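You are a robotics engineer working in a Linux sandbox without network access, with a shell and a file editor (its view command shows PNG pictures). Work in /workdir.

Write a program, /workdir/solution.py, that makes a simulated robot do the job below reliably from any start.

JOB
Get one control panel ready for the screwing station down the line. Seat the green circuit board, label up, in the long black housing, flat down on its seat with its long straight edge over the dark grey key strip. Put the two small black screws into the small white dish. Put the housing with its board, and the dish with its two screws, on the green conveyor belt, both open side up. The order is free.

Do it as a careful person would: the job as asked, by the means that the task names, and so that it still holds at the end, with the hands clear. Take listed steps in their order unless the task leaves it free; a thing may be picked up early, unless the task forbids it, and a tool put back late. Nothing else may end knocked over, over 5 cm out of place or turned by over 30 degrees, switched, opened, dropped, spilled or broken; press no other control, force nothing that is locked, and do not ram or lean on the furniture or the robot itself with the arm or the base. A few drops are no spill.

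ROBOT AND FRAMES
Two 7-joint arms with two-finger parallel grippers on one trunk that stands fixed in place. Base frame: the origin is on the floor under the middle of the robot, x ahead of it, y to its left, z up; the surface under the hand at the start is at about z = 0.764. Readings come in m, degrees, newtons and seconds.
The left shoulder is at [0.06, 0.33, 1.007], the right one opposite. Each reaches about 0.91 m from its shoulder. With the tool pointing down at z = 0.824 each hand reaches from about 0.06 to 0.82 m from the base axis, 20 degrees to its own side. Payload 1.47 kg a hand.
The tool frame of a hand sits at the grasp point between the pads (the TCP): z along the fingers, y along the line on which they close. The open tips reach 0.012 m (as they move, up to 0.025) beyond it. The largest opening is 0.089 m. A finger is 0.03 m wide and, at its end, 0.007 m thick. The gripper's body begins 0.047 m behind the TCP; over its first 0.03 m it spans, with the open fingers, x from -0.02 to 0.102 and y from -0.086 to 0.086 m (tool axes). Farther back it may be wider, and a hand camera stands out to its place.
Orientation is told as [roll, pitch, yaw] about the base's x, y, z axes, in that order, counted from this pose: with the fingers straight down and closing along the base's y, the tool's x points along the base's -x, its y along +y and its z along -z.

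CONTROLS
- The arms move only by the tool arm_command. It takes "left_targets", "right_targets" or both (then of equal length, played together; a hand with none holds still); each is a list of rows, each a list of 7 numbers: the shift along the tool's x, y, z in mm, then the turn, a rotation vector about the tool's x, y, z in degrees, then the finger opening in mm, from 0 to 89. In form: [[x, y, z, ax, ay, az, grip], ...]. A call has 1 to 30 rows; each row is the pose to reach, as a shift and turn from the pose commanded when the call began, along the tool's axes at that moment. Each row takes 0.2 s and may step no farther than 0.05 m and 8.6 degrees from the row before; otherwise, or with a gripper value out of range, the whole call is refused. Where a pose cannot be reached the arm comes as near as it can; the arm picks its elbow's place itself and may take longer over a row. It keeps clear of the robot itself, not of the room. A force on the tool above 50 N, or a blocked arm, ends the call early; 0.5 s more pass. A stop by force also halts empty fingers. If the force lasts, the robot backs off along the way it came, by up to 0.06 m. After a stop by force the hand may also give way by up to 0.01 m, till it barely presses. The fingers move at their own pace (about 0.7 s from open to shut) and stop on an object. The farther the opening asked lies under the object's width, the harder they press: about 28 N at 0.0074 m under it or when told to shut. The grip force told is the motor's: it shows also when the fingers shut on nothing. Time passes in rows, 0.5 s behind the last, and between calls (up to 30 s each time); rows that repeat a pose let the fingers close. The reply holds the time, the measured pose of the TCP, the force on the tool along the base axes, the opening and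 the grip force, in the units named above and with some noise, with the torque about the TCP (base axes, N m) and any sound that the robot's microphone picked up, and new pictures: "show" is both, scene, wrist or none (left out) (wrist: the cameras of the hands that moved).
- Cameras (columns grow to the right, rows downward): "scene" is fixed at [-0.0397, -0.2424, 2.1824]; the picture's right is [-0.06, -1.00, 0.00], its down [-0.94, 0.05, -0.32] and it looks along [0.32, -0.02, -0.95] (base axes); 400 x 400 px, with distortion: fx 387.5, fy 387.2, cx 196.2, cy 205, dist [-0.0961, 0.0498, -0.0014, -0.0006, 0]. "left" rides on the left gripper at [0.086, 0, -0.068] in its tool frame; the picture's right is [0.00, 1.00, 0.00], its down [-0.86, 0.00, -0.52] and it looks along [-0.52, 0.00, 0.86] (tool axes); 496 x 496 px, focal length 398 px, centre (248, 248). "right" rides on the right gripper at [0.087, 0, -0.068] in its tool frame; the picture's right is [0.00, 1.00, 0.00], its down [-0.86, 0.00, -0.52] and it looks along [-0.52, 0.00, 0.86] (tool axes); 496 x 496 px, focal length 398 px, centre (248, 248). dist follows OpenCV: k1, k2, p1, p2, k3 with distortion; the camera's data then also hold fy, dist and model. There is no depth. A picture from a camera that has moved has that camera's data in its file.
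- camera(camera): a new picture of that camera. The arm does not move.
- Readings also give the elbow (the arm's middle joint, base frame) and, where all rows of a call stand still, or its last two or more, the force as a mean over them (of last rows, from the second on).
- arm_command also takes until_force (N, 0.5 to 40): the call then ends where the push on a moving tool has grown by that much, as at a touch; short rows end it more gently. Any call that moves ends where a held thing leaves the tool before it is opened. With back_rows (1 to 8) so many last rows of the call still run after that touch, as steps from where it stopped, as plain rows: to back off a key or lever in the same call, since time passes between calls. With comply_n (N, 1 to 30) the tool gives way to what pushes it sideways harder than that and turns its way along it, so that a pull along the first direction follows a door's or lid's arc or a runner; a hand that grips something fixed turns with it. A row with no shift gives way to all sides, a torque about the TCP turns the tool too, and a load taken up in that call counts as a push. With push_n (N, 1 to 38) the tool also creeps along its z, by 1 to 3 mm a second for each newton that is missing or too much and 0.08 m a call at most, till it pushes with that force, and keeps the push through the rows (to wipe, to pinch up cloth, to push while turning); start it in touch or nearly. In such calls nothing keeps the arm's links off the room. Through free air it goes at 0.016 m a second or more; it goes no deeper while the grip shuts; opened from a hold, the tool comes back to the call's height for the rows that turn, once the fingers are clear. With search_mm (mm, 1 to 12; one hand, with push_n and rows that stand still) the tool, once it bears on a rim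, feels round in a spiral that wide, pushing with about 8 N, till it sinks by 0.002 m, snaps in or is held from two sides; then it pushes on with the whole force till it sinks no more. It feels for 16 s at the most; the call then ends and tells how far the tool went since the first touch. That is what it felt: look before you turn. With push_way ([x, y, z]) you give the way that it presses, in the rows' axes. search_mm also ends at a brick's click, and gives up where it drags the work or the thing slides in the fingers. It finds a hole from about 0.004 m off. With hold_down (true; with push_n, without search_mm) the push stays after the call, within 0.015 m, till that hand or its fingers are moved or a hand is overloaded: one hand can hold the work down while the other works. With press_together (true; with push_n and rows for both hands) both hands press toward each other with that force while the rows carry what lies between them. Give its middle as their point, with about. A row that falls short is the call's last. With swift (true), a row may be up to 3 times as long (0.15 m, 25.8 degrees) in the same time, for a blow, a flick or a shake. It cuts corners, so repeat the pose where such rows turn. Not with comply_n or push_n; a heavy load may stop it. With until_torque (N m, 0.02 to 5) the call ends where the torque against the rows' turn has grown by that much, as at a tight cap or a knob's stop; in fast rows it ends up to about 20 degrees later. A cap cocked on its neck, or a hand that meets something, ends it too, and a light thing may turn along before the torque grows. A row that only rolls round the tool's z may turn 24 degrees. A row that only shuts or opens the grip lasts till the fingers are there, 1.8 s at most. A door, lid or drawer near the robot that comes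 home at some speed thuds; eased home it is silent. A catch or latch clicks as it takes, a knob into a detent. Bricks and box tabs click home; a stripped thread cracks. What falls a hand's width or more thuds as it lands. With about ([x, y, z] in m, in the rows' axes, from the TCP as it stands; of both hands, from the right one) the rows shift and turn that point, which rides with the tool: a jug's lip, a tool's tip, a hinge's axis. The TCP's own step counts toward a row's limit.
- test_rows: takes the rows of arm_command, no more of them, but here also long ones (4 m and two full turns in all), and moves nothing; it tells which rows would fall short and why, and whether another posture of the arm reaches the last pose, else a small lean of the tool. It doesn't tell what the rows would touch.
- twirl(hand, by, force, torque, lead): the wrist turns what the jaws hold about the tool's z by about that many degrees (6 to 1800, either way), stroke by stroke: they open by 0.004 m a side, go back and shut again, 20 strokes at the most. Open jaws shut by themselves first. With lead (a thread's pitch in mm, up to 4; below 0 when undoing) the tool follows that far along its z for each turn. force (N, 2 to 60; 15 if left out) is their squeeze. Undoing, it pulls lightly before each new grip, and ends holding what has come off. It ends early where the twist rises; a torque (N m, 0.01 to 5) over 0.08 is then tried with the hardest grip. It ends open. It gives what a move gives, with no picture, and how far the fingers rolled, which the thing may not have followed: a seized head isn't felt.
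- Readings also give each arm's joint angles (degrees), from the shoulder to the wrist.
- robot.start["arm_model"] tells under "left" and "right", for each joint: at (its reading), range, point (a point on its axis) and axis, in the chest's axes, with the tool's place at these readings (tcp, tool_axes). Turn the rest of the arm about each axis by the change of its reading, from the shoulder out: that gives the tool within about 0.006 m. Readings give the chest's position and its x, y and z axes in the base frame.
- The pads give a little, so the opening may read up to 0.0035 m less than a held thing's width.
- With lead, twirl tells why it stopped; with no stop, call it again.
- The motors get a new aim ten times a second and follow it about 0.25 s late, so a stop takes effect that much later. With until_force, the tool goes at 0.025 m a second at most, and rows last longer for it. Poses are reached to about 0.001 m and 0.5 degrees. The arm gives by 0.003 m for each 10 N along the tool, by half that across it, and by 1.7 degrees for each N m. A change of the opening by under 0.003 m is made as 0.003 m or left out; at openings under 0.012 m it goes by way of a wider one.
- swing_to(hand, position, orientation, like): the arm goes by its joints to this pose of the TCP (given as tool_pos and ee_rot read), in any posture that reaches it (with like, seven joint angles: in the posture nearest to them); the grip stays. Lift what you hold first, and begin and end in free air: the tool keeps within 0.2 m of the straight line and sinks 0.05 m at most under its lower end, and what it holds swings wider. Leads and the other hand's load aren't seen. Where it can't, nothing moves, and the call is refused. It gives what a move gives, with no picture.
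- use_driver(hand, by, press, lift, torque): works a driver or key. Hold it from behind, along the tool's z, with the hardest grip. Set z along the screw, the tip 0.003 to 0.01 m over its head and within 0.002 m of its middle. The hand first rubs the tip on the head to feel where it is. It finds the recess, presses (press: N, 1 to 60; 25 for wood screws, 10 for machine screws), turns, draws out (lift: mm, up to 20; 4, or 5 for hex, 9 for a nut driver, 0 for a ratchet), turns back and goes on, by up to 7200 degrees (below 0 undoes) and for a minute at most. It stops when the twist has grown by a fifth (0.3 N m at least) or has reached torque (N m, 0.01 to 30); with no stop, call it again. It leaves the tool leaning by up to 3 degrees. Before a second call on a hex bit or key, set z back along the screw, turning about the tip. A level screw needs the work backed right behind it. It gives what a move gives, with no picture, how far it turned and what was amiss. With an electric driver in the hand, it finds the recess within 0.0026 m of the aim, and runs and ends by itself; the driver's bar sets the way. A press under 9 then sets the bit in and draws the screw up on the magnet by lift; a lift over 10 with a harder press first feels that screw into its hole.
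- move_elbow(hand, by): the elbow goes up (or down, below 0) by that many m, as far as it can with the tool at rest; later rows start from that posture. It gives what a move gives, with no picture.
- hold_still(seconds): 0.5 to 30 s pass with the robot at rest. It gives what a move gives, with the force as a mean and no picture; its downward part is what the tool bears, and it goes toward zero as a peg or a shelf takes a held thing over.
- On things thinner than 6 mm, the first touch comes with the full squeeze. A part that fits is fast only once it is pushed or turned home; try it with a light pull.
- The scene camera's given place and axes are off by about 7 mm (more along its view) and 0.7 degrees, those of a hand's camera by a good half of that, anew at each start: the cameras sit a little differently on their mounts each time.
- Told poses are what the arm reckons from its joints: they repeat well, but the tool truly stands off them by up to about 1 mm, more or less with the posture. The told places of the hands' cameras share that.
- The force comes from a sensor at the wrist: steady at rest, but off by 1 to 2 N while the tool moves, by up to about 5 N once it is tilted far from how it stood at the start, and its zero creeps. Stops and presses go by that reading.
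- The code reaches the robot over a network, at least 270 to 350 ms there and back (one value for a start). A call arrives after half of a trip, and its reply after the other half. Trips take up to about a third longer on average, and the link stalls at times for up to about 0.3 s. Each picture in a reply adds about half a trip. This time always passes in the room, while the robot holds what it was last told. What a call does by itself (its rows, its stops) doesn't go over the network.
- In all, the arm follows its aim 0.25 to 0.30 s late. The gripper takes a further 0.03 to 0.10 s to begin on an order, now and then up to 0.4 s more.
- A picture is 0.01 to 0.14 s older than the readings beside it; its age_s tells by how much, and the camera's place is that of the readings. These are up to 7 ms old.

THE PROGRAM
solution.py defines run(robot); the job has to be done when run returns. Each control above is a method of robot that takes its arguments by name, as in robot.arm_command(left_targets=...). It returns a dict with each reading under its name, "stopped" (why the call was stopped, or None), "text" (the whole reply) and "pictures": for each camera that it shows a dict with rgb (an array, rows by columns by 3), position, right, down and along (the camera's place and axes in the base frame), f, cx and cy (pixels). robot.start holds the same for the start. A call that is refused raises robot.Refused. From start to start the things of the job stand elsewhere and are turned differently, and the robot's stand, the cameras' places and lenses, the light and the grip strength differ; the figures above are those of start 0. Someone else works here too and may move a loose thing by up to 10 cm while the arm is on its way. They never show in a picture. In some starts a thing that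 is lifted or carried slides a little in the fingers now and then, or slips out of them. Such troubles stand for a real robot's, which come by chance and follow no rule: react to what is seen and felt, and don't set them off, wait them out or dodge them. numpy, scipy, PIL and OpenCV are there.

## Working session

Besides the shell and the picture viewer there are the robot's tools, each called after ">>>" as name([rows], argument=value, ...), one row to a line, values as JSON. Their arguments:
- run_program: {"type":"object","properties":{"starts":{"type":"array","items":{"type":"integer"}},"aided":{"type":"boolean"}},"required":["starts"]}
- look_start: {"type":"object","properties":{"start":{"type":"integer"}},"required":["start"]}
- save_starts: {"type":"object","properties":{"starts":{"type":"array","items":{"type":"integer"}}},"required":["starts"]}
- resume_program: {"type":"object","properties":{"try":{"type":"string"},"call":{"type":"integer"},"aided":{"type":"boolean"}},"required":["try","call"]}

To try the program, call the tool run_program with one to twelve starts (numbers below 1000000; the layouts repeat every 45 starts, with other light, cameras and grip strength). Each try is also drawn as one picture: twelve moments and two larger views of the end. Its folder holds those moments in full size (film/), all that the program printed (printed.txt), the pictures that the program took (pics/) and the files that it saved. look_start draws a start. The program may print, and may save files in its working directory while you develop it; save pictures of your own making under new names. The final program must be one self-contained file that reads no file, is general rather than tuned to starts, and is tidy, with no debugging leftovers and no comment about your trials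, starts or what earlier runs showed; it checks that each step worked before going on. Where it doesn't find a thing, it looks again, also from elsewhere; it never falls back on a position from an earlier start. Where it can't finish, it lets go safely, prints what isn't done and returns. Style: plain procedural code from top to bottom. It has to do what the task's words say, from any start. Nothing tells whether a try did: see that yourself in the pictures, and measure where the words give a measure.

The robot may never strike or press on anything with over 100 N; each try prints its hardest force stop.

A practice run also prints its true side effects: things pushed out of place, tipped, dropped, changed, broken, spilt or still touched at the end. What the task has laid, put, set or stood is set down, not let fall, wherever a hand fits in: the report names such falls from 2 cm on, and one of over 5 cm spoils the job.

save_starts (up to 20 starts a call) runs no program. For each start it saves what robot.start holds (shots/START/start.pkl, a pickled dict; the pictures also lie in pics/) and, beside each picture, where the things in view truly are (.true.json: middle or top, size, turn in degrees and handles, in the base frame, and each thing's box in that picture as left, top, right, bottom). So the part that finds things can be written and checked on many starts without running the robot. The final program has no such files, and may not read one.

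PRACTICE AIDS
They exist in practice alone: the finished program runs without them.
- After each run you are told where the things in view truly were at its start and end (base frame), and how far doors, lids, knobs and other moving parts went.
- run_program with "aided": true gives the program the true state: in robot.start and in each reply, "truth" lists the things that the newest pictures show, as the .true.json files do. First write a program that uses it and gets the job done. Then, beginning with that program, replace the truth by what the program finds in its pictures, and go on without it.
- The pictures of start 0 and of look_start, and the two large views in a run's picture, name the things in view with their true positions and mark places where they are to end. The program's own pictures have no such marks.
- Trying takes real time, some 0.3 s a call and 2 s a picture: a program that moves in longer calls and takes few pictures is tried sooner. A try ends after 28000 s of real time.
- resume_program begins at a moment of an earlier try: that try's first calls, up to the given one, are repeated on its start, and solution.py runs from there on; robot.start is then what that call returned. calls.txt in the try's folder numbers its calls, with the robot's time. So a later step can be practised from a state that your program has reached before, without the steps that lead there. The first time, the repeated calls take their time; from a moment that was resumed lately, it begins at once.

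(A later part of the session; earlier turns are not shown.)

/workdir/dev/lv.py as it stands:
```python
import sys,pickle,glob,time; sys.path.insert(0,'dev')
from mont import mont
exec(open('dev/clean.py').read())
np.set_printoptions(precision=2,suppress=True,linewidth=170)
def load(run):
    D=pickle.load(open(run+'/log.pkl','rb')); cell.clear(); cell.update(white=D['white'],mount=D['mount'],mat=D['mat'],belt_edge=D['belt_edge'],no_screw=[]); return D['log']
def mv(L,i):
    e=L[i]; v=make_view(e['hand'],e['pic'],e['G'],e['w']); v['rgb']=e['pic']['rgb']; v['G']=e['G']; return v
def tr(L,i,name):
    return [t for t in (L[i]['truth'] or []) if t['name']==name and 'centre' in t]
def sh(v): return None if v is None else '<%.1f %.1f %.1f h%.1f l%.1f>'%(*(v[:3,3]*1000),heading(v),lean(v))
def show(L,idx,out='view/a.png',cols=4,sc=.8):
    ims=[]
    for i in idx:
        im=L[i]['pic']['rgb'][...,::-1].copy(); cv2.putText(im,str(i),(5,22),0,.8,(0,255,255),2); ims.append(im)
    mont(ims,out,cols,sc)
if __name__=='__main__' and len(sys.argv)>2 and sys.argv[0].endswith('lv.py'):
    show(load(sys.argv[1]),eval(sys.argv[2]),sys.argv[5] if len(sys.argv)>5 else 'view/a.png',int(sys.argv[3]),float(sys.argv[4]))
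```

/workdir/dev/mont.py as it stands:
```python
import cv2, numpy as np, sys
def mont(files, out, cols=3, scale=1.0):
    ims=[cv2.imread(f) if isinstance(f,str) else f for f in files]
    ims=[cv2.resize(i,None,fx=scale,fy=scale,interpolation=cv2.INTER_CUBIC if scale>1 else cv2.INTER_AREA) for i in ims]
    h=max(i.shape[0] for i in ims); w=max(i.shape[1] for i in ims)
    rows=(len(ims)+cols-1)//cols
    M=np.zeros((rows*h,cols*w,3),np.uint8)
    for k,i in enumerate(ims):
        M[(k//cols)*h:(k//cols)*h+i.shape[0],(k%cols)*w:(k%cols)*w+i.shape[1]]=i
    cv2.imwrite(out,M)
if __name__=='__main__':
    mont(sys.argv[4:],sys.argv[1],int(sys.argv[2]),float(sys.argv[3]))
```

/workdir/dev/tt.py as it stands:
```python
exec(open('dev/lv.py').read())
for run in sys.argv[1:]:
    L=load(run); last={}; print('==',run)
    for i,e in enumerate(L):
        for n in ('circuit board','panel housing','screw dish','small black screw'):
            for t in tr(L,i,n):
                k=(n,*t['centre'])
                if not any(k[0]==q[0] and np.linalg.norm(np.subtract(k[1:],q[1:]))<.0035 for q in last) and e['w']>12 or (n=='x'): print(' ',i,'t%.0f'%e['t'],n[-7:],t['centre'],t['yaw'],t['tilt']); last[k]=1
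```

>>> run_program(starts=[1,2,4,5,6,7,8,10], aided=true)

```text
start 1: the program ran to its end; ended at 328 s after 165 calls; force stops 0; side effects: none; picture: runs/010_start1/film.png
truly, at the start (base frame, m): circuit board middle [0.552, 0.001, 0.765], turned -64.0 degrees; board seat top [0.421, -0.248, 0.772], turned -90.0 degrees; screw dish top [0.513, -0.345, 0.762], turned 111.0 degrees; small black screw middle [0.537, -0.26, 0.762], turned 108.0 degrees; panel housing middle [0.419, -0.249, 0.775], turned -90.0 degrees; conveyor belt middle [0.285, -0.786, 0.728], turned -90.0 degrees; screw dish middle [0.513, -0.345, 0.769], turned 111.0 degrees; screwdriver bit middle [0.466, -0.478, 0.771], turned to -0.0 degrees (shut 0.0, open 360.0); torque ring middle [0.499, -0.478, 0.771], turned to -0.0 degrees (shut -90.0, open 90.0); screwdriver trigger middle [0.558, -0.48, 0.795], turned to -0.0 degrees (shut 0.0, open 9.0); silicone key strip middle [0.44, -0.249, 0.767], turned -90.0 degrees; electric screwdriver middle [0.593, -0.478, 0.771], turned -90.0 degrees; broad dust brush middle [0.661, -0.04, 0.768], turned 92.0 degrees; direction switch middle [0.665, -0.484, 0.791], slid to 0.005 (shut -0.005, open 0.005)
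truly, at the end (base frame, m): circuit board middle [0.302, -0.718, 0.781], turned -90.0 degrees; board seat top [0.302, -0.718, 0.776], turned -89.0 degrees; screw dish top [0.44, -0.649, 0.766], turned 90.0 degrees; panel housing middle [0.3, -0.719, 0.779], turned -89.0 degrees; conveyor belt middle [0.285, -0.786, 0.728], turned -90.0 degrees; screw dish middle [0.44, -0.649, 0.773], turned 90.0 degrees; screwdriver bit middle [0.466, -0.478, 0.771], turned to -0.0 degrees (shut 0.0, open 360.0); torque ring middle [0.499, -0.478, 0.771], turned to -0.0 degrees (shut -90.0, open 90.0); lot card middle [0.416, 0.3, 0.761], turned -90.0 degrees; silicone key strip middle [0.321, -0.719, 0.771], turned -89.0 degrees; screwdriver trigger middle [0.558, -0.48, 0.795], turned to -0.0 degrees (shut 0.0, open 9.0); silicone key strip middle [0.543, 0.333, 0.768], turned -3.0 degrees; silicone key strip middle [0.539, 0.311, 0.768], turned -3.0 degrees; electric screwdriver middle [0.593, -0.478, 0.771], turned -90.0 degrees; key strip tray middle [0.54, 0.3, 0.771], turned -92.0 degrees; silicone key strip middle [0.543, 0.289, 0.768], turned -1.0 degrees
truly, parts that move: screwdriver bit turns from 0 (shut) to 360 (open) degrees: -0 at the start, -0 to -0 on the way, -0 at the end; torque ring turns from -90 (shut) to 90 (open) degrees: -0 at the start, -0 to -0 on the way, -0 at the end; screwdriver trigger turns from 0 (shut) to 9 (open) degrees: -0 at the start, -0 to -0 on the way, -0 at the end; direction switch slides from -5 (shut) to 5 (open) mm: 5 at the start, 5 to 5 on the way, 5 at the end; tester power switch turns from -12 (shut) to 12 (open) degrees: -12 at the start, -12 to -12 on the way, -12 at the end; test button slides from 0 (shut) to 4 (open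) mm: -0 at the start, -0 to -0 on the way, -0 at the end; tester lid turns from 0 (shut) to 100 (open) degrees: -0 at the start, -0 to -0 on the way, -0 at the end; screwdriver speed dial turns from -45 (shut) to 45 (open) degrees: 45 at the start, 45 to 45 on the way, 45 at the end
Setback: the fingers did not get hold of the screw
The panel and its screws are on the belt.
t 327.9 pics 42

start 2: the program ran to its end; ended at 506 s after 248 calls; force stops 0; side effects: none; picture: runs/010_start2/film.png
truly, at the start (base frame, m): circuit board middle [0.585, 0.177, 0.765], turned 22.0 degrees; board seat top [0.371, -0.248, 0.772], turned -90.0 degrees; screw dish top [0.572, -0.394, 0.762], turned -149.0 degrees; small black screw middle [0.426, -0.346, 0.762], turned 25.0 degrees; panel housing middle [0.369, -0.249, 0.775], turned -90.0 degrees; conveyor belt middle [0.235, -0.786, 0.728], turned -90.0 degrees; screw dish middle [0.572, -0.394, 0.769], turned -149.0 degrees; screwdriver bit middle [0.416, -0.478, 0.771], turned to -0.0 degrees (shut 0.0, open 360.0); torque ring middle [0.449, -0.478, 0.771], turned to -0.0 degrees (shut -90.0, open 90.0); screwdriver trigger middle [0.508, -0.48, 0.795], turned to -0.0 degrees (shut 0.0, open 9.0); silicone key strip middle [0.39, -0.249, 0.767], turned -90.0 degrees; electric screwdriver middle [0.543, -0.478, 0.771], turned -90.0 degrees; direction switch middle [0.615, -0.484, 0.791], slid to 0.005 (shut -0.005, open 0.005); broad dust brush middle [0.611, -0.04, 0.768], turned 92.0 degrees; silicone key strip middle [0.487, 0.267, 0.768], turned -2.0 degrees
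truly, at the end (base frame, m): circuit board middle [0.303, -0.71, 0.781], turned -90.0 degrees; board seat top [0.302, -0.71, 0.776], turned -90.0 degrees; screw dish top [0.441, -0.639, 0.766], turned -90.0 degrees; panel housing middle [0.301, -0.711, 0.779], turned -90.0 degrees; conveyor belt middle [0.235, -0.786, 0.728], turned -90.0 degrees; screw dish middle [0.441, -0.639, 0.773], turned -90.0 degrees; screwdriver bit middle [0.416, -0.478, 0.771], turned to -0.0 degrees (shut 0.0, open 360.0); torque ring middle [0.449, -0.478, 0.771], turned to -0.0 degrees (shut -90.0, open 90.0); screwdriver trigger middle [0.508, -0.48, 0.795], turned to -0.0 degrees (shut 0.0, open 9.0); lot card middle [0.366, 0.3, 0.761], turned -90.0 degrees; silicone key strip middle [0.493, 0.333, 0.768], turned -3.0 degrees; silicone key strip middle [0.489, 0.311, 0.768], turned -3.0 degrees; electric screwdriver middle [0.543, -0.478, 0.771], turned -90.0 degrees; key strip tray middle [0.49, 0.3, 0.771], turned -92.0 degrees; silicone key strip middle [0.493, 0.289, 0.768], turned -1.0 degrees; silicone key strip middle [0.487, 0.267, 0.768], turned -2.0 degrees
truly, parts that move: screwdriver bit turns from 0 (shut) to 360 (open) degrees: -0 at the start, -0 to -0 on the way, -0 at the end; torque ring turns from -90 (shut) to 90 (open) degrees: -0 at the start, -0 to -0 on the way, -0 at the end; screwdriver trigger turns from 0 (shut) to 9 (open) degrees: -0 at the start, -0 to -0 on the way, -0 at the end; direction switch slides from -5 (shut) to 5 (open) mm: 5 at the start, 5 to 5 on the way, 5 at the end; tester power switch turns from -12 (shut) to 12 (open) degrees: -12 at the start, -12 to -12 on the way, -12 at the end; test button slides from 0 (shut) to 4 (open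) mm: -0 at the start, -0 to -0 on the way, -0 at the end; screwdriver speed dial turns from -45 (shut) to 45 (open) degrees: 45 at the start, 45 to 45 on the way, 45 at the end; tester lid turns from 0 (shut) to 100 (open) degrees: -0 at the start, -0 to -0 on the way, -0 at the end
Setback: the fingers did not get hold of the board
Setback: the right hand was stopped: stopped in row 6 (right hand): the held thing left the tool; the commanded pose is now the measured one
Setback: the right hand was stopped: stopped in row 11 (right hand): the held thing left the tool; the commanded pose is now the measured one
The panel and its screws are on the belt.
t 506.1 pics 64

start 4: the program ran to its end; ended at 332 s after 163 calls; force stops 0; side effects: none; picture: runs/010_start4/film.png
truly, at the start (base frame, m): circuit board middle [0.449, -0.034, 0.765], turned 26.0 degrees; board seat top [0.371, -0.248, 0.772], turned -90.0 degrees; small black screw middle [0.427, -0.274, 0.762], turned -178.0 degrees; screw dish top [0.509, -0.189, 0.762], turned 81.0 degrees; small black screw middle [0.485, -0.307, 0.762], turned -91.0 degrees; panel housing middle [0.369, -0.249, 0.775], turned -90.0 degrees; conveyor belt middle [0.235, -0.786, 0.728], turned -90.0 degrees; screw dish middle [0.509, -0.189, 0.769], turned 81.0 degrees; screwdriver trigger middle [0.508, -0.48, 0.795], turned to -0.0 degrees (shut 0.0, open 9.0); torque ring middle [0.449, -0.478, 0.771], turned to -0.0 degrees (shut -90.0, open 90.0); screwdriver bit middle [0.416, -0.478, 0.771], turned to -0.0 degrees (shut 0.0, open 360.0); electric screwdriver middle [0.543, -0.478, 0.771], turned -90.0 degrees; direction switch middle [0.615, -0.485, 0.791], slid to 0.005 (shut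 -0.005, open 0.005); silicone key strip middle [0.39, -0.249, 0.767], turned -90.0 degrees; broad dust brush middle [0.611, -0.04, 0.768], turned 92.0 degrees; supply power switch middle [0.801, -0.388, 0.814], turned to 12.0 degrees (shut -12.0, open 12.0)
truly, at the end (base frame, m): circuit board middle [0.301, -0.713, 0.781], turned -90.0 degrees; board seat top [0.302, -0.713, 0.776], turned -90.0 degrees; small black screw middle [0.441, -0.669, 0.77], turned -10.0 degrees; screw dish top [0.44, -0.643, 0.766], turned 90.0 degrees; small black screw middle [0.443, -0.631, 0.77], turned -24.0 degrees; panel housing middle [0.3, -0.714, 0.779], turned -90.0 degrees; conveyor belt middle [0.235, -0.786, 0.728], turned -90.0 degrees; screw dish middle [0.44, -0.643, 0.773], turned 90.0 degrees; screwdriver bit middle [0.416, -0.478, 0.771], turned to -0.0 degrees (shut 0.0, open 360.0); torque ring middle [0.449, -0.478, 0.771], turned to -0.0 degrees (shut -90.0, open 90.0); screwdriver trigger middle [0.508, -0.48, 0.795], turned to -0.0 degrees (shut 0.0, open 9.0); lot card middle [0.366, 0.3, 0.761], turned -90.0 degrees; silicone key strip middle [0.321, -0.714, 0.771], turned -90.0 degrees; silicone key strip middle [0.493, 0.333, 0.768], turned -3.0 degrees; silicone key strip middle [0.489, 0.311, 0.768], turned -3.0 degrees; electric screwdriver middle [0.543, -0.478, 0.771], turned -90.0 degrees
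truly, parts that move: screwdriver trigger turns from 0 (shut) to 9 (open) degrees: -0 at the start, -0 to -0 on the way, -0 at the end; torque ring turns from -90 (shut) to 90 (open) degrees: -0 at the start, -0 to -0 on the way, -0 at the end; screwdriver bit turns from 0 (shut) to 360 (open) degrees: -0 at the start, -0 to -0 on the way, -0 at the end; direction switch slides from -5 (shut) to 5 (open) mm: 5 at the start, 5 to 5 on the way, 5 at the end; supply power switch turns from -12 (shut) to 12 (open) degrees: 12 at the start, 12 to 12 on the way, 12 at the end; tester power switch turns from -12 (shut) to 12 (open) degrees: -12 at the start, -12 to -12 on the way, -12 at the end; test button slides from 0 (shut) to 4 (open) mm: -0 at the start, -0 to -0 on the way, -0 at the end; counter reset button slides from 0 (shut) to 4 (open) mm: -0 at the start, -0 to -0 on the way, -0 at the end
Setback: the right hand was stopped: stopped in row 7 (right hand): the held thing left the tool; the commanded pose is now the measured one
The panel and its screws are on the belt.
t 332.0 pics 41

start 5: the program ran to its end; ended at 329 s after 168 calls; force stops 0; side effects: none; picture: runs/010_start5/film.png
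truly, at the start (base frame, m): circuit board middle [0.603, -0.015, 0.765], turned 118.0 degrees; board seat top [0.471, -0.248, 0.772], turned -90.0 degrees; small black screw middle [0.485, -0.089, 0.762], turned -25.0 degrees; screw dish top [0.614, -0.258, 0.762], turned -59.0 degrees; panel housing middle [0.469, -0.249, 0.775], turned -90.0 degrees; conveyor belt middle [0.335, -0.786, 0.728], turned -90.0 degrees; screw dish middle [0.614, -0.258, 0.769], turned -59.0 degrees; screwdriver bit middle [0.516, -0.478, 0.771], turned to -0.0 degrees (shut 0.0, open 360.0); silicone key strip middle [0.49, -0.249, 0.767], turned -90.0 degrees; broad dust brush middle [0.711, -0.04, 0.768], turned 92.0 degrees; torque ring middle [0.549, -0.478, 0.771], turned to -0.0 degrees (shut -90.0, open 90.0); screwdriver trigger middle [0.608, -0.48, 0.795], turned to -0.0 degrees (shut 0.0, open 9.0); silicone key strip middle [0.587, 0.267, 0.768], turned -2.0 degrees; lot card middle [0.466, 0.3, 0.761], turned -90.0 degrees; silicone key strip middle [0.593, 0.289, 0.768], turned -1.0 degrees; electric screwdriver middle [0.643, -0.478, 0.771], turned -90.0 degrees
truly, at the end (base frame, m): circuit board middle [0.303, -0.707, 0.781], turned -90.0 degrees; board seat top [0.302, -0.708, 0.776], turned -90.0 degrees; small black screw middle [0.439, -0.653, 0.77], turned -176.0 degrees; screw dish top [0.441, -0.637, 0.766], turned -90.0 degrees; panel housing middle [0.3, -0.709, 0.779], turned -90.0 degrees; conveyor belt middle [0.335, -0.786, 0.728], turned -90.0 degrees; screw dish middle [0.441, -0.637, 0.773], turned -90.0 degrees; silicone key strip middle [0.322, -0.709, 0.771], turned -90.0 degrees; screwdriver bit middle [0.516, -0.478, 0.771], turned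 to -0.0 degrees (shut 0.0, open 360.0); lot card middle [0.466, 0.3, 0.761], turned -90.0 degrees; torque ring middle [0.549, -0.478, 0.771], turned to -0.0 degrees (shut -90.0, open 90.0); screwdriver trigger middle [0.608, -0.48, 0.795], turned to -0.0 degrees (shut 0.0, open 9.0); silicone key strip middle [0.593, 0.333, 0.768], turned -3.0 degrees; silicone key strip middle [0.589, 0.311, 0.768], turned -3.0 degrees; key strip tray middle [0.59, 0.3, 0.771], turned -92.0 degrees; silicone key strip middle [0.593, 0.289, 0.768], turned -1.0 degrees
truly, parts that move: screwdriver bit turns from 0 (shut) to 360 (open) degrees: -0 at the start, -0 to -0 on the way, -0 at the end; torque ring turns from -90 (shut) to 90 (open) degrees: -0 at the start, -0 to -0 on the way, -0 at the end; screwdriver trigger turns from 0 (shut) to 9 (open) degrees: -0 at the start, -0 to -0 on the way, -0 at the end; tester power switch turns from -12 (shut) to 12 (open) degrees: -12 at the start, -12 to -12 on the way, -12 at the end; test button slides from 0 (shut) to 4 (open) mm: -0 at the start, -0 to -0 on the way, -0 at the end; direction switch slides from -5 (shut) to 5 (open) mm: 5 at the start, 5 to 5 on the way, 5 at the end; counter reset button slides from 0 (shut) to 4 (open) mm: -0 at the start, -0 to -0 on the way, -0 at the end; screwdriver speed dial turns from -45 (shut) to 45 (open) degrees: 45 at the start, 45 to 45 on the way, 45 at the end
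Setback: the right hand was stopped: stopped in row 16 (right hand): the held thing left the tool; the commanded pose is now the measured one
The panel and its screws are on the belt.
t 328.4 pics 41

start 6: the program ran to its end; ended at 314 s after 155 calls; force stops 0; side effects: none; picture: runs/010_start6/film.png
truly, at the start (base frame, m): circuit board middle [0.491, -0.018, 0.765], turned 87.0 degrees; board seat top [0.471, -0.298, 0.772], turned -90.0 degrees; small black screw middle [0.589, -0.419, 0.762], turned 94.0 degrees; screw dish top [0.638, -0.122, 0.762], turned 88.0 degrees; small black screw middle [0.546, -0.31, 0.762], turned -73.0 degrees; panel housing middle [0.469, -0.299, 0.775], turned -90.0 degrees; conveyor belt middle [0.335, -0.836, 0.728], turned -90.0 degrees; screw dish middle [0.638, -0.122, 0.769], turned 88.0 degrees; screwdriver bit middle [0.516, -0.528, 0.771], turned to -0.0 degrees (shut 0.0, open 360.0); torque ring middle [0.549, -0.528, 0.771], turned to -0.0 degrees (shut -90.0, open 90.0); screwdriver trigger middle [0.608, -0.53, 0.795], turned to -0.0 degrees (shut 0.0, open 9.0); silicone key strip middle [0.49, -0.299, 0.767], turned -90.0 degrees; electric screwdriver middle [0.643, -0.528, 0.771], turned -90.0 degrees; broad dust brush middle [0.711, -0.09, 0.768], turned 92.0 degrees; direction switch middle [0.715, -0.535, 0.791], slid to 0.005 (shut -0.005, open 0.005); silicone key strip middle [0.587, 0.217, 0.768], turned -2.0 degrees
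truly, at the end (base frame, m): circuit board middle [0.302, -0.769, 0.781], turned -89.0 degrees; board seat top [0.302, -0.769, 0.776], turned -90.0 degrees; screw dish top [0.441, -0.698, 0.766], turned 90.0 degrees; panel housing middle [0.3, -0.77, 0.779], turned -90.0 degrees; conveyor belt middle [0.335, -0.836, 0.728], turned -90.0 degrees; screw dish middle [0.441, -0.698, 0.773], turned 90.0 degrees; screwdriver bit middle [0.516, -0.528, 0.771], turned to -0.0 degrees (shut 0.0, open 360.0); torque ring middle [0.549, -0.528, 0.771], turned to -0.0 degrees (shut -90.0, open 90.0); screwdriver trigger middle [0.608, -0.53, 0.795], turned to -0.0 degrees (shut 0.0, open 9.0); silicone key strip middle [0.321, -0.77, 0.771], turned -90.0 degrees; lot card middle [0.466, 0.25, 0.761], turned -90.0 degrees; electric screwdriver middle [0.643, -0.528, 0.771], turned -90.0 degrees; silicone key strip middle [0.593, 0.283, 0.768], turned -3.0 degrees; silicone key strip middle [0.589, 0.261, 0.768], turned -3.0 degrees; inspection stamp middle [0.5, 0.685, 0.792], turned 0.0 degrees; key strip tray middle [0.59, 0.25, 0.771], turned -92.0 degrees
truly, parts that move: screwdriver bit turns from 0 (shut) to 360 (open) degrees: -0 at the start, -0 to -0 on the way, -0 at the end; torque ring turns from -90 (shut) to 90 (open) degrees: -0 at the start, -0 to -0 on the way, -0 at the end; screwdriver trigger turns from 0 (shut) to 9 (open) degrees: -0 at the start, -0 to -0 on the way, -0 at the end; direction switch slides from -5 (shut) to 5 (open) mm: 5 at the start, 5 to 5 on the way, 5 at the end; test button slides from 0 (shut) to 4 (open) mm: -0 at the start, -0 to -0 on the way, -0 at the end; tester power switch turns from -12 (shut) to 12 (open) degrees: -12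 at the start, -12 to -12 on the way, -12 at the end; tester lid turns from 0 (shut) to 100 (open) degrees: -0 at the start, -0 to -0 on the way, -0 at the end; screwdriver speed dial turns from -45 (shut) to 45 (open) degrees: 45 at the start, 45 to 45 on the way, 45 at the end
Setback: a screw is not where it was
The panel and its screws are on the belt.
t 313.5 pics 41

start 7: the program ran to its end; ended at 265 s after 136 calls; force stops 0; side effects: none; picture: runs/010_start7/film.png
truly, at the start (base frame, m): circuit board middle [0.45, -0.04, 0.765], turned 151.0 degrees; board seat top [0.421, -0.248, 0.772], turned -90.0 degrees; small black screw middle [0.484, -0.126, 0.762], turned 151.0 degrees; screw dish top [0.622, -0.333, 0.762], turned -117.0 degrees; panel housing middle [0.419, -0.249, 0.775], turned -90.0 degrees; conveyor belt middle [0.285, -0.786, 0.728], turned -90.0 degrees; screw dish middle [0.622, -0.333, 0.769], turned -117.0 degrees; screwdriver bit middle [0.466, -0.478, 0.771], turned to -0.0 degrees (shut 0.0, open 360.0); torque ring middle [0.499, -0.478, 0.771], turned to -0.0 degrees (shut -90.0, open 90.0); screwdriver trigger middle [0.558, -0.48, 0.795], turned to -0.0 degrees (shut 0.0, open 9.0); electric screwdriver middle [0.593, -0.478, 0.771], turned -90.0 degrees; direction switch middle [0.665, -0.484, 0.791], slid to 0.005 (shut -0.005, open 0.005); broad dust brush middle [0.661, -0.04, 0.768], turned 92.0 degrees; silicone key strip middle [0.44, -0.249, 0.767], turned -90.0 degrees; silicone key strip middle [0.537, 0.267, 0.768], turned -2.0 degrees; silicone key strip middle [0.543, 0.289, 0.768], turned -1.0 degrees
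truly, at the end (base frame, m): circuit board middle [0.301, -0.709, 0.781], turned -90.0 degrees; board seat top [0.302, -0.709, 0.776], turned -90.0 degrees; small black screw middle [0.439, -0.625, 0.77], turned 155.0 degrees; panel housing middle [0.3, -0.709, 0.779], turned -90.0 degrees; conveyor belt middle [0.285, -0.786, 0.728], turned -90.0 degrees; screw dish middle [0.438, -0.639, 0.773], turned -90.0 degrees; screwdriver bit middle [0.466, -0.478, 0.771], turned to -0.0 degrees (shut 0.0, open 360.0); torque ring middle [0.499, -0.478, 0.771], turned to -0.0 degrees (shut -90.0, open 90.0); silicone key strip middle [0.321, -0.71, 0.771], turned -90.0 degrees; lot card middle [0.416, 0.3, 0.761], turned -90.0 degrees; screwdriver trigger middle [0.558, -0.48, 0.795], turned to -0.0 degrees (shut 0.0, open 9.0); silicone key strip middle [0.543, 0.333, 0.768], turned -3.0 degrees; silicone key strip middle [0.539, 0.311, 0.768], turned -3.0 degrees; electric screwdriver middle [0.593, -0.478, 0.771], turned -90.0 degrees; key strip tray middle [0.54, 0.3, 0.771], turned -92.0 degrees; silicone key strip middle [0.543, 0.289, 0.768], turned -1.0 degrees
truly, parts that move: screwdriver bit turns from 0 (shut) to 360 (open) degrees: -0 at the start, -0 to -0 on the way, -0 at the end; torque ring turns from -90 (shut) to 90 (open) degrees: -0 at the start, -0 to -0 on the way, -0 at the end; screwdriver trigger turns from 0 (shut) to 9 (open) degrees: -0 at the start, -0 to -0 on the way, -0 at the end; direction switch slides from -5 (shut) to 5 (open) mm: 5 at the start, 5 to 5 on the way, 5 at the end; tester power switch turns from -12 (shut) to 12 (open) degrees: -12 at the start, -12 to -12 on the way, -12 at the end; test button slides from 0 (shut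) to 4 (open) mm: -0 at the start, -0 to -0 on the way, -0 at the end; screwdriver speed dial turns from -45 (shut) to 45 (open) degrees: 45 at the start, 45 to 45 on the way, 45 at the end; supply power switch turns from -12 (shut) to 12 (open) degrees: 12 at the start, 12 to 12 on the way, 12 at the end
The panel and its screws are on the belt.
t 264.5 pics 32

start 8: the program ran to its end; ended at 280 s after 137 calls; force stops 0; side effects: none; picture: runs/010_start8/film.png
truly, at the start (base frame, m): circuit board middle [0.476, 0.013, 0.765], turned 24.0 degrees; board seat top [0.421, -0.248, 0.772], turned -90.0 degrees; screw dish top [0.572, -0.315, 0.762], turned -89.0 degrees; panel housing middle [0.419, -0.249, 0.775], turned -90.0 degrees; conveyor belt middle [0.285, -0.786, 0.728], turned -90.0 degrees; screw dish middle [0.572, -0.315, 0.769], turned -89.0 degrees; screwdriver bit middle [0.466, -0.478, 0.771], turned to -0.0 degrees (shut 0.0, open 360.0); torque ring middle [0.499, -0.478, 0.771], turned to -0.0 degrees (shut -90.0, open 90.0); screwdriver trigger middle [0.558, -0.48, 0.795], turned to -0.0 degrees (shut 0.0, open 9.0); electric screwdriver middle [0.593, -0.478, 0.771], turned -90.0 degrees; broad dust brush middle [0.661, -0.04, 0.768], turned 92.0 degrees; direction switch middle [0.665, -0.484, 0.791], slid to 0.005 (shut -0.005, open 0.005); silicone key strip middle [0.44, -0.249, 0.767], turned -90.0 degrees; silicone key strip middle [0.537, 0.267, 0.768], turned -2.0 degrees; silicone key strip middle [0.543, 0.289, 0.768], turned -1.0 degrees; key strip tray middle [0.54, 0.3, 0.771], turned -92.0 degrees
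truly, at the end (base frame, m): circuit board middle [0.302, -0.712, 0.781], turned -90.0 degrees; board seat top [0.303, -0.711, 0.776], turned -90.0 degrees; screw dish top [0.44, -0.639, 0.766], turned -90.0 degrees; panel housing middle [0.301, -0.712, 0.779], turned -90.0 degrees; conveyor belt middle [0.285, -0.786, 0.728], turned -90.0 degrees; screw dish middle [0.44, -0.639, 0.773], turned -90.0 degrees; screwdriver bit middle [0.466, -0.478, 0.771], turned to -0.0 degrees (shut 0.0, open 360.0); torque ring middle [0.499, -0.478, 0.771], turned to -0.0 degrees (shut -90.0, open 90.0); silicone key strip middle [0.322, -0.712, 0.771], turned -90.0 degrees; lot card middle [0.416, 0.3, 0.761], turned -90.0 degrees; screwdriver trigger middle [0.558, -0.48, 0.795], turned to -0.0 degrees (shut 0.0, open 9.0); silicone key strip middle [0.543, 0.333, 0.768], turned -3.0 degrees; silicone key strip middle [0.539, 0.311, 0.768], turned -3.0 degrees; electric screwdriver middle [0.593, -0.478, 0.771], turned -90.0 degrees; key strip tray middle [0.54, 0.3, 0.771], turned -92.0 degrees; silicone key strip middle [0.543, 0.289, 0.768], turned -1.0 degrees
truly, parts that move: screwdriver bit turns from 0 (shut) to 360 (open) degrees: -0 at the start, -0 to -0 on the way, -0 at the end; torque ring turns from -90 (shut) to 90 (open) degrees: -0 at the start, -0 to -0 on the way, -0 at the end; screwdriver trigger turns from 0 (shut) to 9 (open) degrees: -0 at the start, -0 to -0 on the way, -0 at the end; direction switch slides from -5 (shut) to 5 (open) mm: 5 at the start, 5 to 5 on the way, 5 at the end; tester power switch turns from -12 (shut) to 12 (open) degrees: -12 at the start, -12 to -12 on the way, -12 at the end; test button slides from 0 (shut) to 4 (open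) mm: -0 at the start, -0 to -0 on the way, -0 at the end; tester lid turns from 0 (shut) to 100 (open) degrees: -0 at the start, -0 to -0 on the way, -0 at the end; counter reset button slides from 0 (shut) to 4 (open) mm: -0 at the start, -0 to -0 on the way, -0 at the end
The panel and its screws are on the belt.
t 279.8 pics 32

start 10: the program ran to its end; ended at 270 s after 137 calls; force stops 0; side effects: none; picture: runs/010_start10/film.png
truly, at the start (base frame, m): circuit board middle [0.49, 0.028, 0.765], turned -137.0 degrees; board seat top [0.421, -0.248, 0.772], turned -90.0 degrees; small black screw middle [0.511, -0.254, 0.762], turned 94.0 degrees; screw dish top [0.519, -0.391, 0.762], turned -29.0 degrees; small black screw middle [0.615, -0.102, 0.762], turned -7.0 degrees; panel housing middle [0.419, -0.249, 0.775], turned -90.0 degrees; conveyor belt middle [0.285, -0.786, 0.728], turned -90.0 degrees; screw dish middle [0.519, -0.391, 0.769], turned -29.0 degrees; silicone key strip middle [0.44, -0.249, 0.767], turned -90.0 degrees; broad dust brush middle [0.661, -0.04, 0.768], turned 92.0 degrees; screwdriver bit middle [0.466, -0.478, 0.771], turned to -0.0 degrees (shut 0.0, open 360.0); torque ring middle [0.499, -0.478, 0.771], turned to -0.0 degrees (shut -90.0, open 90.0); screwdriver trigger middle [0.558, -0.48, 0.795], turned to -0.0 degrees (shut 0.0, open 9.0); screwdriver cord middle [0.774, -0.194, 0.757]; electric screwdriver middle [0.593, -0.478, 0.771], turned -90.0 degrees; silicone key strip middle [0.537, 0.267, 0.768], turned -2.0 degrees
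truly, at the end (base frame, m): circuit board middle [0.302, -0.715, 0.781], turned -90.0 degrees; board seat top [0.303, -0.715, 0.776], turned -90.0 degrees; small black screw middle [0.44, -0.633, 0.77], turned -6.0 degrees; screw dish top [0.439, -0.647, 0.766], turned -90.0 degrees; small black screw middle [0.439, -0.658, 0.77], turned 159.0 degrees; panel housing middle [0.301, -0.716, 0.779], turned -90.0 degrees; conveyor belt middle [0.285, -0.786, 0.728], turned -90.0 degrees; screw dish middle [0.439, -0.647, 0.773], turned -90.0 degrees; screwdriver bit middle [0.466, -0.478, 0.771], turned to -0.0 degrees (shut 0.0, open 360.0); torque ring middle [0.499, -0.478, 0.771], turned to -0.0 degrees (shut -90.0, open 90.0); lot card middle [0.416, 0.3, 0.761], turned -90.0 degrees; silicone key strip middle [0.322, -0.716, 0.771], turned -90.0 degrees; screwdriver trigger middle [0.558, -0.48, 0.795], turned to -0.0 degrees (shut 0.0, open 9.0); silicone key strip middle [0.543, 0.333, 0.768], turned -3.0 degrees; silicone key strip middle [0.539, 0.311, 0.768], turned -3.0 degrees; electric screwdriver middle [0.593, -0.478, 0.771], turned -90.0 degrees
truly, parts that move: screwdriver bit turns from 0 (shut) to 360 (open) degrees: -0 at the start, -0 to -0 on the way, -0 at the end; torque ring turns from -90 (shut) to 90 (open) degrees: -0 at the start, -0 to -0 on the way, -0 at the end; screwdriver trigger turns from 0 (shut) to 9 (open) degrees: -0 at the start, -0 to -0 on the way, -0 at the end; direction switch slides from -5 (shut) to 5 (open) mm: 5 at the start, 5 to 5 on the way, 5 at the end; tester power switch turns from -12 (shut) to 12 (open) degrees: -12 at the start, -12 to -12 on the way, -12 at the end; counter reset button slides from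 0 (shut) to 4 (open) mm: -0 at the start, -0 to -0 on the way, -0 at the end; test button slides from 0 (shut) to 4 (open) mm: -0 at the start, -0 to -0 on the way, -0 at the end; screwdriver speed dial turns from -45 (shut) to 45 (open) degrees: 45 at the start, 45 to 45 on the way, 45 at the end
The panel and its screws are on the belt.
t 269.6 pics 32
```

```bash
cd /workdir; for s in 1 2 4 5 6; do echo "== $s"; grep -n -B7 -m3 -E "STOP|!! take|!! pick_screw Setback\('a screw" runs/010_start$s/trace.txt | grep -v -E "sweep|!!.*(seat_board|bring_)" | cut -c1-150 | head -26; done; grep -h SEAT runs/010_*/trace.txt | cut -c1-90 | awk '{print}' | head -40
```

```text
== 1
125- 145.7    PIC 19 right <535.3 -258.6 834.9 h-9.3 l0.0> w18.2 [  6  13   2 125  -1  43  18]
126- 145.7    spot_screws -> [[<534.8 -259.5 760.0 h174.0 l0.0> 36.5]]
127- 149.9    touch stopped in row 11 (right hand): the force on the tool change [-0.3  0.3  0.2]
128- 149.9    lower right <534.8 -259.5 784.7 h-9.4 l0.0> 0.005 -> 0.9
129- 149.9 >> take right 0 1.8 12 screw
130- 151.4    grip right 0 0.0 22.6
131- 152.9    grip right 18 17.9 0.0
132: 152.9 !! take Setback('the fingers did not get hold of the screw')
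== 2
69-  69.3    PIC 10 left <628.3 194.3 858.2 h111.9 l0.2> w21.6 [ 19  28  -7  97   4  54 122]
71-  69.3    fit_part -> [<584.2 177.4 760.1 h111.6 l0.2> 62]
72-  74.6    lower left <633.0 191.3 788.6 h111.6 l0.0> 0.003 -> -3.4
73-  75.7 >> take left 0 4.5 10 board
74-  77.2    grip left 0 0.0 22.7
75-  78.9    grip left 22 22.1 0.1
76:  78.9 !! take Setback('the fingers did not get hold of the board')
--
148- 177.3    spot_screws -> [[<425.6 -343.5 760.0 h126.5 l0.0> 37.2]]
149- 181.7    touch stopped in row 11 (right hand): the force on the tool change [-0.3 -0.5  0.7]
150- 181.7    lower right <433.2 -345.9 784.7 h-17.9 l0.0> 0.005 -> 0.4
151- 181.7 >> take right 0 1.8 12 screw
152- 183.2    grip right 0 5.3 26.4
153- 183.2 >> carry right <433.2 -345.9 826.7 h-17.9 l0.0>
154- 184.4 >> carry right <563.2 -398.1 826.7 h30.0 l0.0>
155: 186.3    STOP stopped in row 6 (right hand): the held thing left the tool; the commanded pose is now the measured one
--
215- 277.3    lower right <485.8 139.8 788.6 h111.6 l0.0> 0.003 -> 0.1
216- 278.4 >> take right 0 4.5 10 board
217- 279.9    grip right 0 7.1 28.4
218- 279.9 >> carry right <485.7 139.2 832.0 h111.6 l0.5>
219- 282.3    PIC 35 right <484.7 139.1 831.7 h111.6 l0.5> w6.7 [ 46  40   3  82  -2  58 -63]
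220- 282.3    fit_part -> [<436.5 125.9 802.0 h111.3 l0.7> 36]
221- 282.3 >> carry right <353.0 -295.7 830.5 h-0.2 l0.9>
222: 285.5    STOP stopped in row 11 (right hand): the held thing left the tool; the commanded pose is now the measured one
== 4
62-  57.5    lower right <496.9 -18.5 788.6 h116.1 l0.0> 0.003 -> 0
63-  58.8 >> take right 0 4.5 10 board
64-  60.5    grip right 0 7.2 27.1
65-  60.5 >> carry right <497.5 -19.1 831.6 h116.4 l0.2>
66-  63.0    PIC 8 right <497.6 -19.1 831.7 h116.4 l0.2> w6.7 [ 35  22   0 111   0  46 -81]
67-  63.0    fit_part -> [<450.2 -36.1 802.9 h116.7 l0.1> 37]
68-  63.0 >> carry right <352.8 -299.3 829.9 h-0.0 l0.3>
69:  65.7    STOP stopped in row 7 (right hand): the held thing left the tool; the commanded pose is now the measured one
== 5
62-  53.5    lower right <583.3 29.9 788.6 h-151.8 l0.0> 0.003 -> 0.8
63-  54.5 >> take right 0 4.5 10 board
64-  56.2    grip right 0 6.8 28.4
65-  56.2 >> carry right <583.8 30.1 832.8 h-152.1 l0.0>
66-  58.5    PIC 8 right <583.3 30.0 832.3 h-152.1 l0.1> w6.8 [   5   49   43   81  -35   64 -154]
67-  58.5    fit_part -> [<601.9 -18.5 802.8 h-152.3 l0.2> 35]
68-  58.5 >> carry right <451.3 -300.4 830.9 h-0.1 l0.3>
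69:  67.0    STOP stopped in row 16 (right hand): the held thing left the tool; the commanded pose is now the measured one
== 6
118- 137.1    spot_screws -> []
119- 137.1    screws_in -> []
120- 137.1 >> put_screw_in_dish <483.7 34.8 760.0 h151.6 l0.0> {..}
121- 137.1 >> pick_screw <483.7 34.8 760.0 h151.6 l0.0> <637.2 -121.7 760.0 h-3.0 l0.0>
122- 140.7    PIC 18 right <454.8 9.8 927.1 h40.7 l31.1> w88.4 [ 41  -2   0 140   0  11   0]
123- 140.7    spot_screws -> []
124: 140.7 !! pick_screw Setback('a screw is not where it was')
  75.1    SEAT [ 1.85  0.58 12.04  0.08 -0.28 -0.36] 29 True
  94.2    SEAT [ 2.3   0.17 12.08  0.07 -0.36 -0.33] 150 True
 188.5    SEAT [ 2.8   0.22 11.91 -0.25  0.54 -0.24] 149 True
 322.8    SEAT [ 2.92  0.2  12.13 -0.18  0.32 -0.29] 147 True
  76.5    SEAT [ 1.88  0.14 12.26 -0.31 -0.13  0.33] 31 True
  95.4    SEAT [ 1.6  -0.14 11.93 -0.06 -0.03  0.05] 152 True
 264.4    SEAT [ 1.72 -0.26 11.88 -0.58 -0.08  0.33] 145 True
 427.0    SEAT [ 1.7   0.55 12.35  0.12  0.05 -0.13] 24 True
 444.5    SEAT [ 1.99  0.07 12.19  0.15 -0.5  -0.11] 151 True
 501.4    SEAT [ 2.08  0.   11.85 -0.15 -0.29  0.04] 146 True
 251.0    SEAT [ 0.53  0.08 12.89 -0.28  0.21  0.52] 27 True
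 270.9    SEAT [ 1.25  0.12 12.2  -0.02 -0.43  0.04] 148 True
 327.3    SEAT [ 1.07  0.28 11.62 -0.4  -0.01  0.05] 147 True
 103.2    SEAT [-22.    47.94  26.71   9.26  -7.53  23.42] 148 False
 249.8    SEAT [ 2.28  0.44 12.16  0.18 -0.63 -0.18] 24 True
 268.9    SEAT [ 2.8   0.99 12.03 -0.12 -0.13 -0.16] 147 True
 323.8    SEAT [ 3.01  1.08 11.76 -0.23  0.44 -0.19] 149 True
  76.6    SEAT [ 0.87 -0.03 12.16  0.08 -0.29  0.14] 26 True
  95.9    SEAT [ 1.23 -0.1  12.01  0.05 -0.05 -0.01] 152 True
 172.2    SEAT [ 1.4  -0.13 12.45 -0.46  0.62  0.2 ] 149 True
 308.5    SEAT [ 1.43 -0.1  11.74 -0.25  0.43  0.3 ] 150 True
  75.0    SEAT [ 1.1  -0.33 12.36  0.26 -0.01  0.21] 24 True
  94.0    SEAT [ 1.39 -0.66 11.69 -0.05 -0.61  0.26] 151 True
 259.6    SEAT [ 0.96 -0.65 11.41 -0.3   0.03  0.24] 145 True
  77.1    SEAT [ 1.87  0.59 12.02  0.29 -0.07  0.31] 24 True
  97.2    SEAT [ 1.78 -0.53 11.84  0.05 -0.28  0.27] 151 True
 274.2    SEAT [ 1.67 -0.61 11.69 -0.3  -0.15  0.5 ] 145 True
```

```bash
cd /workdir && python dev/tt.py runs/010_start1 runs/010_start2 runs/010_start4 runs/010_start5 runs/010_start6 | cut -c1-260; cat runs/010_start2/printed.txt
```

```text
== runs/010_start1
  0 t12 t board [0.552, 0.001, 0.765] -64.0 0
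  0 t12 housing [0.419, -0.249, 0.775] -90.0 0
  0 t12 ew dish [0.513, -0.345, 0.769] 111.0 0
  1 t16 k screw [0.628, -0.322, 0.762] 139.0 79
  1 t16 k screw [0.537, -0.26, 0.762] 108.0 79
  11 t84 t board [0.421, -0.248, 0.777] -90.0 0
  17 t136 t board [0.302, -0.718, 0.781] -90.0 0
  17 t136 housing [0.3, -0.719, 0.779] -89.0 0
  21 t166 k screw [0.584, -0.208, 0.762] 107.0 79
  31 t234 k screw [0.518, -0.362, 0.766] 44.0 79
  35 t275 k screw [0.507, -0.332, 0.766] 27.0 79
  38 t310 ew dish [0.44, -0.649, 0.773] 90.0 0
  38 t310 k screw [0.44, -0.635, 0.77] 6.0 79
  38 t310 k screw [0.439, -0.667, 0.77] 23.0 79
== runs/010_start2
  0 t11 t board [0.585, 0.177, 0.765] 22.0 0
  0 t11 housing [0.369, -0.249, 0.775] -90.0 0
  0 t11 ew dish [0.572, -0.394, 0.769] -149.0 0
  0 t11 k screw [0.544, -0.099, 0.762] -119.0 79
  2 t19 k screw [0.426, -0.346, 0.762] 25.0 79
  11 t94 t board [0.493, 0.183, 0.765] 24.0 0
  22 t167 k screw [0.56, -0.4, 0.766] -84.0 79
  27 t202 k screw [0.47, -0.362, 0.762] 89.0 79
  34 t272 t board [0.436, 0.124, 0.765] 22.0 0
  36 t296 t board [0.375, -0.03, 0.765] -30.0 0
  47 t365 k screw [0.587, -0.384, 0.766] 115.0 79
  50 t405 ew dish [0.441, -0.639, 0.773] -90.0 0
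  54 t436 t board [0.371, -0.248, 0.777] -90.0 0
  60 t488 t board [0.303, -0.71, 0.781] -90.0 0
  60 t488 housing [0.301, -0.711, 0.779] -90.0 0
  60 t488 k screw [0.44, -0.653, 0.77] -23.0 79
  60 t488 k screw [0.44, -0.622, 0.77] 174.0 79
== runs/010_start4
  0 t12 t board [0.449, -0.034, 0.765] 26.0 0
  0 t12 housing [0.369, -0.249, 0.775] -90.0 0
  0 t12 ew dish [0.509, -0.189, 0.769] 81.0 0
  0 t12 k screw [0.427, -0.274, 0.762] -178.0 79
  0 t12 k screw [0.485, -0.307, 0.762] -91.0 79
  9 t76 t board [0.417, -0.071, 0.765] 3.0 0
  20 t149 k screw [0.506, -0.215, 0.766] -19.0 79
  24 t187 k screw [0.514, -0.178, 0.766] -28.0 79
  27 t227 ew dish [0.44, -0.643, 0.773] 90.0 0
  27 t227 k screw [0.441, -0.669, 0.77] -10.0 79
  27 t227 k screw [0.443, -0.631, 0.77] -24.0 79
  31 t263 t board [0.37, -0.248, 0.777] -90.0 0
  37 t314 t board [0.301, -0.713, 0.781] -90.0 0
  37 t314 housing [0.3, -0.714, 0.779] -90.0 0
== runs/010_start5
  0 t10 t board [0.603, -0.015, 0.765] 118.0 0
  0 t10 housing [0.469, -0.249, 0.775] -90.0 0
  0 t10 ew dish [0.614, -0.258, 0.769] -59.0 0
  0 t10 k screw [0.485, -0.089, 0.762] -25.0 79
  2 t16 k screw [0.537, -0.387, 0.762] -93.0 79
  9 t77 t board [0.446, -0.201, 0.791] -66.0 12
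  20 t153 k screw [0.62, -0.272, 0.766] -145.0 79
  24 t191 k screw [0.604, -0.246, 0.766] -158.0 79
  27 t229 ew dish [0.441, -0.637, 0.773] -90.0 0
  27 t229 k screw [0.439, -0.653, 0.77] -176.0 79
  31 t259 t board [0.471, -0.247, 0.777] -90.0 0
  37 t312 t board [0.303, -0.707, 0.781] -90.0 0
  37 t312 housing [0.3, -0.709, 0.779] -90.0 0
  37 t312 k screw [0.438, -0.622, 0.77] 171.0 79
== runs/010_start6
  0 t12 t board [0.491, -0.018, 0.765] 87.0 0
  0 t12 housing [0.469, -0.299, 0.775] -90.0 0
  0 t12 ew dish [0.638, -0.122, 0.769] 88.0 0
  1 t15 k screw [0.546, -0.31, 0.762] -73.0 79
  2 t18 k screw [0.589, -0.419, 0.762] 94.0 79
  11 t86 t board [0.47, -0.298, 0.777] -90.0 0
  17 t137 t board [0.302, -0.769, 0.781] -89.0 0
  17 t137 housing [0.3, -0.77, 0.779] -90.0 0
  30 t219 k screw [0.635, -0.132, 0.766] 151.0 79
  34 t256 k screw [0.637, -0.105, 0.766] -160.0 79
  37 t296 ew dish [0.441, -0.698, 0.773] 90.0 0
  37 t296 k screw [0.439, -0.681, 0.77] -158.0 79
  37 t296 k screw [0.439, -0.708, 0.77] 148.0 79
Setback: the fingers did not get hold of the board
Setback: the right hand was stopped: stopped in row 6 (right hand): the held thing left the tool; the commanded pose is now the measured one
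Setback: the right hand was stopped: stopped in row 11 (right hand): the held thing left the tool; the commanded pose is now the measured one
The panel and its screws are on the belt.
t 506.1 pics 64
```

```bash
cd /workdir && python dev/lv.py runs/010_start6 '[2,3,18,38,39,40]' 3 1.0
```

```text
(no output)
```

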